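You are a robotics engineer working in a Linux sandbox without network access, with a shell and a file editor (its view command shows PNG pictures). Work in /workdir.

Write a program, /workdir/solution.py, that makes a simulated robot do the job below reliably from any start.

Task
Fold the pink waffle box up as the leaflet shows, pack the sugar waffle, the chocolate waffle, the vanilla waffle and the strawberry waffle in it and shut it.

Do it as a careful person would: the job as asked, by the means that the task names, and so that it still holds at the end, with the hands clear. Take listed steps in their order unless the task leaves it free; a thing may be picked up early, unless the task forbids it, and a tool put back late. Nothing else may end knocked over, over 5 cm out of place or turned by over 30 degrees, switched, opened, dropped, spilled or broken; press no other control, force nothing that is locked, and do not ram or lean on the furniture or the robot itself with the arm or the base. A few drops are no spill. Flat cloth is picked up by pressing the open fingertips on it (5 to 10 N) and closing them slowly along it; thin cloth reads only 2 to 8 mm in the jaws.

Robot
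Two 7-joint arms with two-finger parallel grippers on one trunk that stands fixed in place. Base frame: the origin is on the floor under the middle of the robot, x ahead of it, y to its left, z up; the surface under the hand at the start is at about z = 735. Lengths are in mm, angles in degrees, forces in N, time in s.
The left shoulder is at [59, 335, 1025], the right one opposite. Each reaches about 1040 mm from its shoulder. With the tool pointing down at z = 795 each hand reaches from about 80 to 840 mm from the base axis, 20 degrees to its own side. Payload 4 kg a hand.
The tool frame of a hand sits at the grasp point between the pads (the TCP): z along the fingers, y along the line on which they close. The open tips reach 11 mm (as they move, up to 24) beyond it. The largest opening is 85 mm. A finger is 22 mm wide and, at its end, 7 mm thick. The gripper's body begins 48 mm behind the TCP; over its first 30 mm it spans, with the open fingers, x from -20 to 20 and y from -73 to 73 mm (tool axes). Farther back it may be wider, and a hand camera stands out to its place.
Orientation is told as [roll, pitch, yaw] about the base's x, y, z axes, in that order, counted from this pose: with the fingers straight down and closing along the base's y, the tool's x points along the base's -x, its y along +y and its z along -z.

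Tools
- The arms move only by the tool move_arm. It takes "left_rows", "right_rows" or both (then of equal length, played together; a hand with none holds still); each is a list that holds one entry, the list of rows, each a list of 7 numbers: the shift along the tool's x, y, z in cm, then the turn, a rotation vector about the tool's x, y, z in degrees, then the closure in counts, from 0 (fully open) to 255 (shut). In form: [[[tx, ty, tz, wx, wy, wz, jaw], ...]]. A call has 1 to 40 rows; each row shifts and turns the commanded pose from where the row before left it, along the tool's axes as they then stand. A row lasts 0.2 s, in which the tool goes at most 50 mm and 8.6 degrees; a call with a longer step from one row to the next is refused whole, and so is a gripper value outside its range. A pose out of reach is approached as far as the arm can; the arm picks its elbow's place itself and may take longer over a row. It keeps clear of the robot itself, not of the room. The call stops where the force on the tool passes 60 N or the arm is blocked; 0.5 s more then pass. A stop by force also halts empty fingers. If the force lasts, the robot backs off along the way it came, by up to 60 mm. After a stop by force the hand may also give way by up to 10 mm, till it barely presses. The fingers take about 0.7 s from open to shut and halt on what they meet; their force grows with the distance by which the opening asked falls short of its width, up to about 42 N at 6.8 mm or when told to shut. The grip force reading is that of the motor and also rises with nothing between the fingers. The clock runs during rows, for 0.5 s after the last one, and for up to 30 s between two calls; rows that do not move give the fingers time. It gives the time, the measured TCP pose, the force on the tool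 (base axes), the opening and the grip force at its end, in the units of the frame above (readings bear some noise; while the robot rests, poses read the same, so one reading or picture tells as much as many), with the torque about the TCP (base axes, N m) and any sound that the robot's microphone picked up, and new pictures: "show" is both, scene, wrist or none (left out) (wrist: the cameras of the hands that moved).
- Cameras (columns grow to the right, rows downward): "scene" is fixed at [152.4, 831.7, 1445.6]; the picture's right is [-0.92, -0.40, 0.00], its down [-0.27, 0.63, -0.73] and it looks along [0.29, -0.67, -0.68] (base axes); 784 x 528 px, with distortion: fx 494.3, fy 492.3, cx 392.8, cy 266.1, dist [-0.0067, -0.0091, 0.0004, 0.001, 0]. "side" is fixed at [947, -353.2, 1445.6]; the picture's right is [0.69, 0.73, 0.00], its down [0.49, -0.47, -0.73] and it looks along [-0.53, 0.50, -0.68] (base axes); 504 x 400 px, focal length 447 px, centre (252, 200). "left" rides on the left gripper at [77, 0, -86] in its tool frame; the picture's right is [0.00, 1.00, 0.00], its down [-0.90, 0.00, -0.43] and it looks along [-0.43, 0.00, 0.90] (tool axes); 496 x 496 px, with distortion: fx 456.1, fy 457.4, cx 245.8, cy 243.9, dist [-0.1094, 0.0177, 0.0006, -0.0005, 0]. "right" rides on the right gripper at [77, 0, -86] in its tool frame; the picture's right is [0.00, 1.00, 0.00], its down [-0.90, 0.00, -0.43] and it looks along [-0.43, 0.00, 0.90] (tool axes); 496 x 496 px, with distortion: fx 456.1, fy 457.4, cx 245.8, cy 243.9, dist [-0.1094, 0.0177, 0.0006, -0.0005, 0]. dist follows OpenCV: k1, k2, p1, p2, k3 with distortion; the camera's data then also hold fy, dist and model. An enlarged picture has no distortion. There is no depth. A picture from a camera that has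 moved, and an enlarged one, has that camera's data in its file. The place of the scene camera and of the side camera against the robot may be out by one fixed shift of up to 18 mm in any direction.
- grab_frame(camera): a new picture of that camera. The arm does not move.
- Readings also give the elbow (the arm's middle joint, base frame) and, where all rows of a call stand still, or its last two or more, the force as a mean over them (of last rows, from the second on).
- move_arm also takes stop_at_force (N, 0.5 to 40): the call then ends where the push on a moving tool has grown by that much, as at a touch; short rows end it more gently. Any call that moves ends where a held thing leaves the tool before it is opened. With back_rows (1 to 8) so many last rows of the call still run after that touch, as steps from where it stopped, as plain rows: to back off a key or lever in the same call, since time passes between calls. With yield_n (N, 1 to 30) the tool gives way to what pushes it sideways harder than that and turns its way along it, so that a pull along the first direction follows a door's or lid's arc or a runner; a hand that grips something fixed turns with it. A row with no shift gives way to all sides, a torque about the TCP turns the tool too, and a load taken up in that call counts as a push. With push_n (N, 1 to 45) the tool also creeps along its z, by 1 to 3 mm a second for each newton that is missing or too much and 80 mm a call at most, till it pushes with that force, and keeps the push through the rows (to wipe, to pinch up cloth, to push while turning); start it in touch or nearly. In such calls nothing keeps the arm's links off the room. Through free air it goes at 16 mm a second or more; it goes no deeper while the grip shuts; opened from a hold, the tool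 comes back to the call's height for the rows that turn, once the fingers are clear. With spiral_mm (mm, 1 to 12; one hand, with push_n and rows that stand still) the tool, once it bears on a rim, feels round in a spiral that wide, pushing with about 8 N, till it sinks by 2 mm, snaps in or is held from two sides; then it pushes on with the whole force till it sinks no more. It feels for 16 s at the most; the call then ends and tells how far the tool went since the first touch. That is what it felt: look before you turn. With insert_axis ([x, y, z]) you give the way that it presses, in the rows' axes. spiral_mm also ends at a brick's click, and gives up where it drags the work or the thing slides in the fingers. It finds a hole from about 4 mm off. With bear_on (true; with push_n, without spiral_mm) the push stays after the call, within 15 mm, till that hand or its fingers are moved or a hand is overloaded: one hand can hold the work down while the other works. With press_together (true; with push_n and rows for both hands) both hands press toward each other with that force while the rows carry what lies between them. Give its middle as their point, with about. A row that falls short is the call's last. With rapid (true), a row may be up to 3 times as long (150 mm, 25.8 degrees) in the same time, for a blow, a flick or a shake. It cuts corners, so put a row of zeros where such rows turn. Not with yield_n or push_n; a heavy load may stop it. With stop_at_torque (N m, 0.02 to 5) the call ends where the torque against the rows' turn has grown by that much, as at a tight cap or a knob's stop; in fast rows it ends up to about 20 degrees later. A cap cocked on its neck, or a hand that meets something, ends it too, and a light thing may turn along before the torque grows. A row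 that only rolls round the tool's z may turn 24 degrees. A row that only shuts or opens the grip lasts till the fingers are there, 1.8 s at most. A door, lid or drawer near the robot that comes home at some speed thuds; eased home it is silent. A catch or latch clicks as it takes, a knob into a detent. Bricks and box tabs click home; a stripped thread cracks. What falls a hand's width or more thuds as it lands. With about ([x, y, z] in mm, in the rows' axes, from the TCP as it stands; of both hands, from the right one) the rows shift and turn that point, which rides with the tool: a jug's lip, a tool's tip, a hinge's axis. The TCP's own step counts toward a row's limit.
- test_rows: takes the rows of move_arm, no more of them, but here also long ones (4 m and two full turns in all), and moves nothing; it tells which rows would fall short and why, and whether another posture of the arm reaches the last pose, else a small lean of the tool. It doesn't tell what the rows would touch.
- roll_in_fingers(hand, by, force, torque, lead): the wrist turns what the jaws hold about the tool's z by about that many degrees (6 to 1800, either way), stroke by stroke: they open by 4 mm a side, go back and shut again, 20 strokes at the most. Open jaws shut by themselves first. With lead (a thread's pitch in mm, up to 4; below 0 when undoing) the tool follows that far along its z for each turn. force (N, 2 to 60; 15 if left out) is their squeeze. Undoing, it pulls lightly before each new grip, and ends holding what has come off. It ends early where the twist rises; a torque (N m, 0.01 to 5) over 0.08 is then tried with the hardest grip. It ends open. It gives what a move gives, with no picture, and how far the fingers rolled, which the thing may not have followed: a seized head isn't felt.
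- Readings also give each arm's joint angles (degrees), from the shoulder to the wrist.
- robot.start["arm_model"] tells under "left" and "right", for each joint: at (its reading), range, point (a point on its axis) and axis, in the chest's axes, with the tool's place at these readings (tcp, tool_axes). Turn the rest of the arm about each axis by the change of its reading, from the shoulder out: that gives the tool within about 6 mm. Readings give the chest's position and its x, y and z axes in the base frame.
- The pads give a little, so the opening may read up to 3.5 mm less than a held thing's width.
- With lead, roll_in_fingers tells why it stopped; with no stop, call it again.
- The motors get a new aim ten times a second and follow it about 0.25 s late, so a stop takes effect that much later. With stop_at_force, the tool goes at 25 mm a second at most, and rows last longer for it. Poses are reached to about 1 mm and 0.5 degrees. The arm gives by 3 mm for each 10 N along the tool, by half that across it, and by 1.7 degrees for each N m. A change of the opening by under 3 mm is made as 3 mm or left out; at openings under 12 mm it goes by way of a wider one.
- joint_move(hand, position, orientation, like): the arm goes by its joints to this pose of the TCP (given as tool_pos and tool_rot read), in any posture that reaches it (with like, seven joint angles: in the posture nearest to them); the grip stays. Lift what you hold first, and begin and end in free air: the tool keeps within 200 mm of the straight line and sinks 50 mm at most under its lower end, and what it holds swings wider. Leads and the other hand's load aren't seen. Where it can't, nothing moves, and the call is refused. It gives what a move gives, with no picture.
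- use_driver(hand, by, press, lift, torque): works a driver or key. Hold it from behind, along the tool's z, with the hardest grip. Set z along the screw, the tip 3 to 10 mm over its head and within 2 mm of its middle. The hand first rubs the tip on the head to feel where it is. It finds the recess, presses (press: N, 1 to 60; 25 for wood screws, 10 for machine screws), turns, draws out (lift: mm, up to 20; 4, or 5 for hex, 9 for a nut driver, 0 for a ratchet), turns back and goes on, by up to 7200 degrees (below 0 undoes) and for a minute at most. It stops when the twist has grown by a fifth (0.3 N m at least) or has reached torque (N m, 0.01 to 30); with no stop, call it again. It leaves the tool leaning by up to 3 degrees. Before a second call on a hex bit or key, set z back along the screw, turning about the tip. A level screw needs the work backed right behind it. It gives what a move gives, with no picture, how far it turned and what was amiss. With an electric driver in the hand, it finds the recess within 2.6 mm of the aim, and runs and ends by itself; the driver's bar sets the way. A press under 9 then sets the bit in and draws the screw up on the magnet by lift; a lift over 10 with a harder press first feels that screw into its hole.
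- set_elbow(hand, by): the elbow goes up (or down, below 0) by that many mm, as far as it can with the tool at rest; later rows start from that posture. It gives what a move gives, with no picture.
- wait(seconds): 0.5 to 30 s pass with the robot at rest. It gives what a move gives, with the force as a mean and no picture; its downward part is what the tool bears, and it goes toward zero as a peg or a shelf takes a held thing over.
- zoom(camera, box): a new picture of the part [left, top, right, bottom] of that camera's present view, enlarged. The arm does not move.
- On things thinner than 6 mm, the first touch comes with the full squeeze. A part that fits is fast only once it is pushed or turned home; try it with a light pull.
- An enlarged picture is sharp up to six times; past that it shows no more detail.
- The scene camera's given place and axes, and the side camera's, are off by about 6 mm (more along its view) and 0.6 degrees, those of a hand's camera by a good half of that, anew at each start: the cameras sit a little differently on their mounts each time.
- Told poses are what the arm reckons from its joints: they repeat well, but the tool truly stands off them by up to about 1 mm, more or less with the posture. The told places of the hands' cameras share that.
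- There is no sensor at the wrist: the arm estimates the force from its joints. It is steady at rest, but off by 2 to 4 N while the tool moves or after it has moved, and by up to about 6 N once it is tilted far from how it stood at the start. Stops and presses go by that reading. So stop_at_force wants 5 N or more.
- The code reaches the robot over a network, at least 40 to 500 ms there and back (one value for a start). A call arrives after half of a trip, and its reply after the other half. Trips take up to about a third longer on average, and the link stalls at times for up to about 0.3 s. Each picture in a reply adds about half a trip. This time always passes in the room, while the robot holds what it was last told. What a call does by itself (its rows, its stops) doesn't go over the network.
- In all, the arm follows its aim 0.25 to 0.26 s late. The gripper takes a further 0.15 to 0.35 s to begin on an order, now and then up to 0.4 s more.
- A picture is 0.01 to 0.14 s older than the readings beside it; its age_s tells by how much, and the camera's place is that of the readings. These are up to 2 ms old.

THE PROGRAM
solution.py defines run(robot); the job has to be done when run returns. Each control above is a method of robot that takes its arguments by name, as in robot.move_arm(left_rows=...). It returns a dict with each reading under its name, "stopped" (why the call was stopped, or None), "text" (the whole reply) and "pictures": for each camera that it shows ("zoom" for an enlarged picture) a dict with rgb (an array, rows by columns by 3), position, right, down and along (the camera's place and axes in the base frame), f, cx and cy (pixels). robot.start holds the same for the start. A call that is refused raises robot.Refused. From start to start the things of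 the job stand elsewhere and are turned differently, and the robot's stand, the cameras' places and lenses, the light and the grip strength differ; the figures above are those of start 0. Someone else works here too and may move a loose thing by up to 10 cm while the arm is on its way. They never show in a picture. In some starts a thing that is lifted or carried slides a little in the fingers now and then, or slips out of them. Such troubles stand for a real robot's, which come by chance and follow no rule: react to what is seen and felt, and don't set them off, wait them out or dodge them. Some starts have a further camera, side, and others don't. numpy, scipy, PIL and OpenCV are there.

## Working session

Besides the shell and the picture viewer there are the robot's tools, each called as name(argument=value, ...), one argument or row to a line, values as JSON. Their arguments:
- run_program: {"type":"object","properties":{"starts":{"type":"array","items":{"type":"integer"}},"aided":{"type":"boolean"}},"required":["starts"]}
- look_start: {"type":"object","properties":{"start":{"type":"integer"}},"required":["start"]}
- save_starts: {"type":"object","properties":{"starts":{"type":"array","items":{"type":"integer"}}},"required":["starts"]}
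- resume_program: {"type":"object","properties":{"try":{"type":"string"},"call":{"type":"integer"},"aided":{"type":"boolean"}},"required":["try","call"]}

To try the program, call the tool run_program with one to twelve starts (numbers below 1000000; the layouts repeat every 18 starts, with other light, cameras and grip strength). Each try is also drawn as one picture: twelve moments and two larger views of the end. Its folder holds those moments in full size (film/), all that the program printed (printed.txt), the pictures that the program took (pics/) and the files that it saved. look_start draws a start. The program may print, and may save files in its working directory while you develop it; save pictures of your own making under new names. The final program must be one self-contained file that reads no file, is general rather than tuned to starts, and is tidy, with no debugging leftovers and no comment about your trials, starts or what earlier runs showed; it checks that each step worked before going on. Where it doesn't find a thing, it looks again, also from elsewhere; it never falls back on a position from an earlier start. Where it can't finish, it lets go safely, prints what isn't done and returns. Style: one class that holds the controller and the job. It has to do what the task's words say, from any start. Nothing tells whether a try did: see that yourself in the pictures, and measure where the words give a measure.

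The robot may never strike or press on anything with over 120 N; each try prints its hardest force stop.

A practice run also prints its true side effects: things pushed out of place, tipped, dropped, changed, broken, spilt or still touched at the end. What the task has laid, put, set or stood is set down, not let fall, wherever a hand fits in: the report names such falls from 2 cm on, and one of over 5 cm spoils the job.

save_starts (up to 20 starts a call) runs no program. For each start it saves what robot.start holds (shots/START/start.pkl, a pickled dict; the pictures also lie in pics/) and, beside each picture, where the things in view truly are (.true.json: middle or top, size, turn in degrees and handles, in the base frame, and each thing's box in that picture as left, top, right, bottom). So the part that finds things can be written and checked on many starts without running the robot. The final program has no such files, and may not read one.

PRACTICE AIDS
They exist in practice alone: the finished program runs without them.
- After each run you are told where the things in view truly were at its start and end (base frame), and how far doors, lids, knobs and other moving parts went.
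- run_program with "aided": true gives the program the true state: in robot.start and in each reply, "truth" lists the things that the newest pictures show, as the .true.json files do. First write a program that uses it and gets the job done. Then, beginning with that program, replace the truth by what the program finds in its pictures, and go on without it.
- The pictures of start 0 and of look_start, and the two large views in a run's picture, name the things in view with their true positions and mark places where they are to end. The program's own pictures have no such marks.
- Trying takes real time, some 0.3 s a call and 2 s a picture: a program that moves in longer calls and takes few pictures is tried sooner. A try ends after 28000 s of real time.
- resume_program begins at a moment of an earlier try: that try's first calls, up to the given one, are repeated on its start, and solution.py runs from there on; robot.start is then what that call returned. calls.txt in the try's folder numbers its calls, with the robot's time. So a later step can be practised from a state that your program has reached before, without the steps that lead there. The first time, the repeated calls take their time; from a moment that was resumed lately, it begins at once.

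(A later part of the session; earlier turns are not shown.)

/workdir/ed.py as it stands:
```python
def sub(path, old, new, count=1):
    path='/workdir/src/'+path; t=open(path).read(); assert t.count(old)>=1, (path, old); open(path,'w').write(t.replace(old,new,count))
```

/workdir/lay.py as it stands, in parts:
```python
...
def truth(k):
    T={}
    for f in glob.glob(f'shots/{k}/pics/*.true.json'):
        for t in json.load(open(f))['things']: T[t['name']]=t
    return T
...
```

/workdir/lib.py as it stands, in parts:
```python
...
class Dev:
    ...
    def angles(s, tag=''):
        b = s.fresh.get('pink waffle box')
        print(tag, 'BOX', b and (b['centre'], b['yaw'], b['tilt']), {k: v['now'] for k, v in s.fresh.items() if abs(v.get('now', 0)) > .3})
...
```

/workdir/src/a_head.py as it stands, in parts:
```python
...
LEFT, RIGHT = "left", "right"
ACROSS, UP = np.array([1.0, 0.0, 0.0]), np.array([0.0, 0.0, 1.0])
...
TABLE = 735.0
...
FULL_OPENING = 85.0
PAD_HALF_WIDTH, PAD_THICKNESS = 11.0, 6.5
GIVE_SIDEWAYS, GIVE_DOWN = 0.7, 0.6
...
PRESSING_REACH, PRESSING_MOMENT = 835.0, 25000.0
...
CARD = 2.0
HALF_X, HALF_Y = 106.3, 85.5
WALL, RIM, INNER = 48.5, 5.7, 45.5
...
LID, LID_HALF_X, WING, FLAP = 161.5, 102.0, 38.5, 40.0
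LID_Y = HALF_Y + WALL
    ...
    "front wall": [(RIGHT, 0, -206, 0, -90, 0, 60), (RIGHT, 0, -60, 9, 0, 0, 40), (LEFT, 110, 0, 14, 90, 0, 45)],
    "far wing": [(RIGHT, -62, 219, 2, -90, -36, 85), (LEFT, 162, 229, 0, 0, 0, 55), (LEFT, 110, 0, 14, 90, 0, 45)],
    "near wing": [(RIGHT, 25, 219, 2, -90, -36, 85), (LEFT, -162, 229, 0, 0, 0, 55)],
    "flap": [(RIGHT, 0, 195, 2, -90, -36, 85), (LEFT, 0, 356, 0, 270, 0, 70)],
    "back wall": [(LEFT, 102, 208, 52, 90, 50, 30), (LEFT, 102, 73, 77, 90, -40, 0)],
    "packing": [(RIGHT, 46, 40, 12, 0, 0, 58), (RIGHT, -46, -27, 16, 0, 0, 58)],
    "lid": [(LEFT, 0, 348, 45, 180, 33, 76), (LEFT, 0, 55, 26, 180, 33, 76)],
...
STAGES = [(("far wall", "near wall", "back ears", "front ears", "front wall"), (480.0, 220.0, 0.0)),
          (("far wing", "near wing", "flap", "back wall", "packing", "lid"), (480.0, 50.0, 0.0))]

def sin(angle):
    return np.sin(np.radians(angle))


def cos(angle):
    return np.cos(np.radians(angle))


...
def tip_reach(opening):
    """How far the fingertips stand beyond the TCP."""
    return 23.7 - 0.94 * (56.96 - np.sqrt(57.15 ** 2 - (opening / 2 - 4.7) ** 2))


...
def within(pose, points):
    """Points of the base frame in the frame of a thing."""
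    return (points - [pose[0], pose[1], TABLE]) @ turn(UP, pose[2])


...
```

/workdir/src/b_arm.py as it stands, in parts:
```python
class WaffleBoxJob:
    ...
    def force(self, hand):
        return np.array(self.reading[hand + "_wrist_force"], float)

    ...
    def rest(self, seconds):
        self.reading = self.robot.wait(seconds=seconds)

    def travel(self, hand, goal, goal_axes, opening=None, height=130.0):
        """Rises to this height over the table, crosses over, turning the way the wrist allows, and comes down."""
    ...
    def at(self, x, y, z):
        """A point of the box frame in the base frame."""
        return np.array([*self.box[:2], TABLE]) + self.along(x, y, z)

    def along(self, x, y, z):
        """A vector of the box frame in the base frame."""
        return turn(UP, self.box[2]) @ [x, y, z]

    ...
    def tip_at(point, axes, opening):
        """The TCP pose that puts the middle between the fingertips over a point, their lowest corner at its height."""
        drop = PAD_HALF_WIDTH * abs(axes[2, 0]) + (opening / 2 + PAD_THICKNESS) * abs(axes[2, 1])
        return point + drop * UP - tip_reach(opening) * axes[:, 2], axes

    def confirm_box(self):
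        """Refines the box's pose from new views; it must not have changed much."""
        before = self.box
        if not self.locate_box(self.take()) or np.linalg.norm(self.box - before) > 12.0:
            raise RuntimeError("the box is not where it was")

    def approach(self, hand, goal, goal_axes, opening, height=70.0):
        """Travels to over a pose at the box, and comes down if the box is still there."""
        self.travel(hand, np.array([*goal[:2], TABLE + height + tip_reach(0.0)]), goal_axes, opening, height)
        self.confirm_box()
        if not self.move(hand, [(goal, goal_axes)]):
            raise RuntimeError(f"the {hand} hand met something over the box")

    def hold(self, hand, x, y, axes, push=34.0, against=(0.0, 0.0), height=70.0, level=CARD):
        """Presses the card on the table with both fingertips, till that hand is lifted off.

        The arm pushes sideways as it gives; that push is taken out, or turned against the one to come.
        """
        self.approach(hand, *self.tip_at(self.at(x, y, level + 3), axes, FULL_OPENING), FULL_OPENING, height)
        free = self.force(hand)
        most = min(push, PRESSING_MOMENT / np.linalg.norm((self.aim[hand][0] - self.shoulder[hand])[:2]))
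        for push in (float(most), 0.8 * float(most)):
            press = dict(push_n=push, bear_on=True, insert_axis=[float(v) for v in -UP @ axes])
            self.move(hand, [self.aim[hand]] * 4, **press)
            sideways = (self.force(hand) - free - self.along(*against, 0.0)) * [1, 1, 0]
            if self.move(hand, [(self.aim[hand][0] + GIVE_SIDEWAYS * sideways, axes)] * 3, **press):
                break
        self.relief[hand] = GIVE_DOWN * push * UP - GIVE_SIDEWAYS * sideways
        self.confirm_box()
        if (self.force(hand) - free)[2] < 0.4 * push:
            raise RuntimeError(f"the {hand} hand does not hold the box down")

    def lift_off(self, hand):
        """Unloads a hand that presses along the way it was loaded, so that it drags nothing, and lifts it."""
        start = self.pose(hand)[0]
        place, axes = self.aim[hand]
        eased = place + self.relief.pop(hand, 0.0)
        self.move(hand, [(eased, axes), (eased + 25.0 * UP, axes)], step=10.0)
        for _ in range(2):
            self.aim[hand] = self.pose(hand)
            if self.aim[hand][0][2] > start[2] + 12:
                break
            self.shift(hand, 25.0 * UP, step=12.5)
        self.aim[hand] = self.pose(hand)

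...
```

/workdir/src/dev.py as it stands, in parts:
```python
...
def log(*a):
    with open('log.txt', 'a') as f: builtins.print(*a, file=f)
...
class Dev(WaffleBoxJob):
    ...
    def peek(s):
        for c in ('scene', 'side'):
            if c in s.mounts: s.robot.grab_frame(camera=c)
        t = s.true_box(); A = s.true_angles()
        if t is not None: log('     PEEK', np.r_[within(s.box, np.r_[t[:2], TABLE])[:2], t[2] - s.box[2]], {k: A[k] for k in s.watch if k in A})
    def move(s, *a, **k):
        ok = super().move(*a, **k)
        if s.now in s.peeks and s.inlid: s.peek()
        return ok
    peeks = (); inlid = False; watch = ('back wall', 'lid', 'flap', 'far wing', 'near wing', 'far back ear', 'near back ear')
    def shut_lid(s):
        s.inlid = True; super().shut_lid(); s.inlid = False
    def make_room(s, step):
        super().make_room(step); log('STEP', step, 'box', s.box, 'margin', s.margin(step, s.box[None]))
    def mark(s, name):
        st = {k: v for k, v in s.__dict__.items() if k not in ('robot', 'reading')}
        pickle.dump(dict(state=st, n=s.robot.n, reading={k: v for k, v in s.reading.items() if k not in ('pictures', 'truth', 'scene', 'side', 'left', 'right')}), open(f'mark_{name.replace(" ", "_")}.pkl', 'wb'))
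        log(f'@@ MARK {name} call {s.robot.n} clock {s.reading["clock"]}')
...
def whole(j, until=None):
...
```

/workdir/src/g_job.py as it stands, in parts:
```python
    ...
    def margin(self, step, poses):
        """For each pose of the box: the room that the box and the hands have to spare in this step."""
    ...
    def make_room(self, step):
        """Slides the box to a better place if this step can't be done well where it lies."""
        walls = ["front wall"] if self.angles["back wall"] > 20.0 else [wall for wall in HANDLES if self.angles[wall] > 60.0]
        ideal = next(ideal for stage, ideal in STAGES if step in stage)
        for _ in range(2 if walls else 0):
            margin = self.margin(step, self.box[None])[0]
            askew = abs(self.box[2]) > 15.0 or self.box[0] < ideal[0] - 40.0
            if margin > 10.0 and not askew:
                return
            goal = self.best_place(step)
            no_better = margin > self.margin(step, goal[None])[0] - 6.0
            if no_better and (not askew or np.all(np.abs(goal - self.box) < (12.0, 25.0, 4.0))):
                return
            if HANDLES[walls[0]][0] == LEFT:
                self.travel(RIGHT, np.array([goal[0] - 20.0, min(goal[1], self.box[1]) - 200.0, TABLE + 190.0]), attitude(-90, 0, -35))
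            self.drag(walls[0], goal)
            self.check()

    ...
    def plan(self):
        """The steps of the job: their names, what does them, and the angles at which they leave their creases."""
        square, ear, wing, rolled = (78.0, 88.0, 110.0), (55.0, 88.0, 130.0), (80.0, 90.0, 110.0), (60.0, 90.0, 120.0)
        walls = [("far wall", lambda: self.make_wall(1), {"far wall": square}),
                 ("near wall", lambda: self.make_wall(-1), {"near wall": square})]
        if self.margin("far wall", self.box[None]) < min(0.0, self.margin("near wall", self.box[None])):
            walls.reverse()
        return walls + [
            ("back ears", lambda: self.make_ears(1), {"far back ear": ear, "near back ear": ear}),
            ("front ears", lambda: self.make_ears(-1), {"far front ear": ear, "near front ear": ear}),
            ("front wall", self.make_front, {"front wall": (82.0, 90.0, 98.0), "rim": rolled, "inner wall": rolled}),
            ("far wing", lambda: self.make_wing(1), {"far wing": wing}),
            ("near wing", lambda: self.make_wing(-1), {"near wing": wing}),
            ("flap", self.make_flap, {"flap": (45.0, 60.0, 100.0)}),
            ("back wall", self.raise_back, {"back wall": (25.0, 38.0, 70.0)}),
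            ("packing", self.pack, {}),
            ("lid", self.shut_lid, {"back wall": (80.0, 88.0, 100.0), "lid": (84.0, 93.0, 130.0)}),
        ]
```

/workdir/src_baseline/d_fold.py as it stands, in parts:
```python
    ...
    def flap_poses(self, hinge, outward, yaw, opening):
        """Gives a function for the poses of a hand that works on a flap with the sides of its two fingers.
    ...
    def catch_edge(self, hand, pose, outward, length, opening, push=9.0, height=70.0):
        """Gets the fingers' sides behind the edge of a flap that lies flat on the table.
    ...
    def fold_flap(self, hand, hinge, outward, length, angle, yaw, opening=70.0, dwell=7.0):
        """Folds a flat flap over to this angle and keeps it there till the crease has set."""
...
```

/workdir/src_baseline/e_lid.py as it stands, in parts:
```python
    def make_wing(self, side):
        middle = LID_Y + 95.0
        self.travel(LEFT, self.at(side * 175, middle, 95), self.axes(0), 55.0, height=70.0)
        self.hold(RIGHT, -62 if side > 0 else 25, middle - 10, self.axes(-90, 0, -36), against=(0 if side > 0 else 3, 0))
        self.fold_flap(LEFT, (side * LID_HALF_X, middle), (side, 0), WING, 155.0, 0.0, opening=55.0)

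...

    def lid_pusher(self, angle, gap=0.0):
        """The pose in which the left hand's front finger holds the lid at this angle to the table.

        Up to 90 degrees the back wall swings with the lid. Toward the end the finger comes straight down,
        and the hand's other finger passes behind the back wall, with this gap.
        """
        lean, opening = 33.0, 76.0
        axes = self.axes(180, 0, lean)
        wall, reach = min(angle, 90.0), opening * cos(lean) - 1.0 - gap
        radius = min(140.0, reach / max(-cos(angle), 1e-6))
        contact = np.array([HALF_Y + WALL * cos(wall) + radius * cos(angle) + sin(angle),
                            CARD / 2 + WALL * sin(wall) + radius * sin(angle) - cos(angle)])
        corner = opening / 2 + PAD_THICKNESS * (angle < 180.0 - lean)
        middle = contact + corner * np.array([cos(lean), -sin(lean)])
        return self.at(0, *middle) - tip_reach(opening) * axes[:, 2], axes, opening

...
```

resume_program(
  try="046_start1014",
  call=293,
  aided=true,
)

```text
start 1014: the program ran to its end; ended at 741 s after 138 calls; force stops 0; side effects: none; picture: runs/051_start1014/film.png
truly, at the start (base frame, mm): pink waffle box middle [450.0, 194.0, 736.0], turned -23.0 degrees; sugar waffle middle [549.0, -71.0, 749.0], turned 112.0 degrees; pink waffle box inside top [450.0, 195.0, 737.0], turned -23.0 degrees; chocolate waffle middle [478.0, -97.0, 749.0], turned 107.0 degrees; vanilla waffle middle [589.0, -178.0, 749.0], turned 109.0 degrees; strawberry waffle middle [518.0, -204.0, 749.0], turned 113.0 degrees; waffle tray middle [534.0, -138.0, 741.0], turned 20.0 degrees; pink waffle box right side middle [570.0, 143.0, 736.0], turned to 0.0 degrees (shut 90.0, open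 0.0); pink waffle box back wall middle [493.0, 295.0, 736.0], turned to -0.0 degrees (shut 90.0, open 0.0); pink waffle box right back ear middle [613.0, 243.0, 736.0], turned to 0.0 degrees (shut 90.0, open 0.0); pink waffle box front wall middle [407.0, 93.0, 736.0], turned to -0.0 degrees (shut 90.0, open 0.0); pink waffle box right front ear middle [526.0, 40.0, 736.0], turned to -0.0 degrees (shut 90.0, open 0.0); pink waffle box wall top middle [396.0, 68.0, 736.0], turned to -0.0 degrees (shut 90.0, open 0.0); pink waffle box left side middle [330.0, 245.0, 736.0], turned to 0.0 degrees (shut 90.0, open 0.0); pink waffle box lid middle [534.0, 392.0, 736.0], turned to 0.0 degrees (shut 90.0, open 0.0); pink waffle box left back ear middle [373.0, 345.0, 736.0], turned to 0.0 degrees (shut 90.0, open 0.0)
truly, at the end (base frame, mm): pink waffle box middle [488.0, 125.0, 736.0], turned 1.0 degrees; pink waffle box inside top [488.0, 127.0, 737.0], turned 1.0 degrees; pink waffle box wall top middle [489.0, 42.0, 785.0], turned to 84.0 degrees (shut 90.0, open 0.0); pink waffle box front wall middle [489.0, 40.0, 761.0], turned to 89.4 degrees (shut 90.0, open 0.0); pink waffle box inner wall middle [489.0, 46.0, 762.0], turned to 95.1 degrees (shut 90.0, open 0.0); pink waffle box lid flap middle [489.0, 50.0, 758.0], turned to 85.1 degrees (shut 90.0, open 0.0); pink waffle box lid middle [488.0, 132.0, 782.0], turned to 94.7 degrees (shut 90.0, open 0.0); pink waffle box left lid wing middle [386.0, 128.0, 762.0], turned to 91.0 degrees (shut 90.0, open 0.0); pink waffle box right lid wing middle [590.0, 130.0, 762.0], turned to 90.1 degrees (shut 90.0, open 0.0); pink waffle box left side middle [382.0, 124.0, 761.0], turned to 89.6 degrees (shut 90.0, open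 0.0); pink waffle box back wall middle [487.0, 212.0, 761.0], turned to 87.6 degrees (shut 90.0, open 0.0); pink waffle box right side middle [594.0, 127.0, 761.0], turned to 89.9 degrees (shut 90.0, open 0.0); waffle tray middle [533.0, -138.0, 741.0], turned 20.0 degrees; waffle box leaflet middle [830.0, 238.0, 868.0], turned -94.0 degrees
truly, parts that move: pink waffle box right side turns from 90 (shut) to 0 (open) degrees: 0 at the start, 0 to 139.4 on the way, 89.9 at the end; pink waffle box back wall turns from 90 (shut) to 0 (open) degrees: -0 at the start, -0.1 to 90.5 on the way, 87.6 at the end; pink waffle box right back ear turns from 90 (shut) to 0 (open) degrees: 0 at the start, -7.3 to 147.3 on the way, 89.4 at the end; pink waffle box front wall turns from 90 (shut) to 0 (open) degrees: -0 at the start, -0 to 90.5 on the way, 89.4 at the end; pink waffle box right front ear turns from 90 (shut) to 0 (open) degrees: -0 at the start, -7.3 to 144.4 on the way, 89.6 at the end; pink waffle box wall top turns from 90 (shut) to 0 (open) degrees: -0 at the start, -0 to 99.7 on the way, 84 at the end; pink waffle box left side turns from 90 (shut) to 0 (open) degrees: 0 at the start, 0 to 140.1 on the way, 89.6 at the end; pink waffle box lid turns from 90 (shut) to 0 (open) degrees: 0 at the start, -0.4 to 94.7 on the way, 94.7 at the end
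ALL DONE, clicks 2
```

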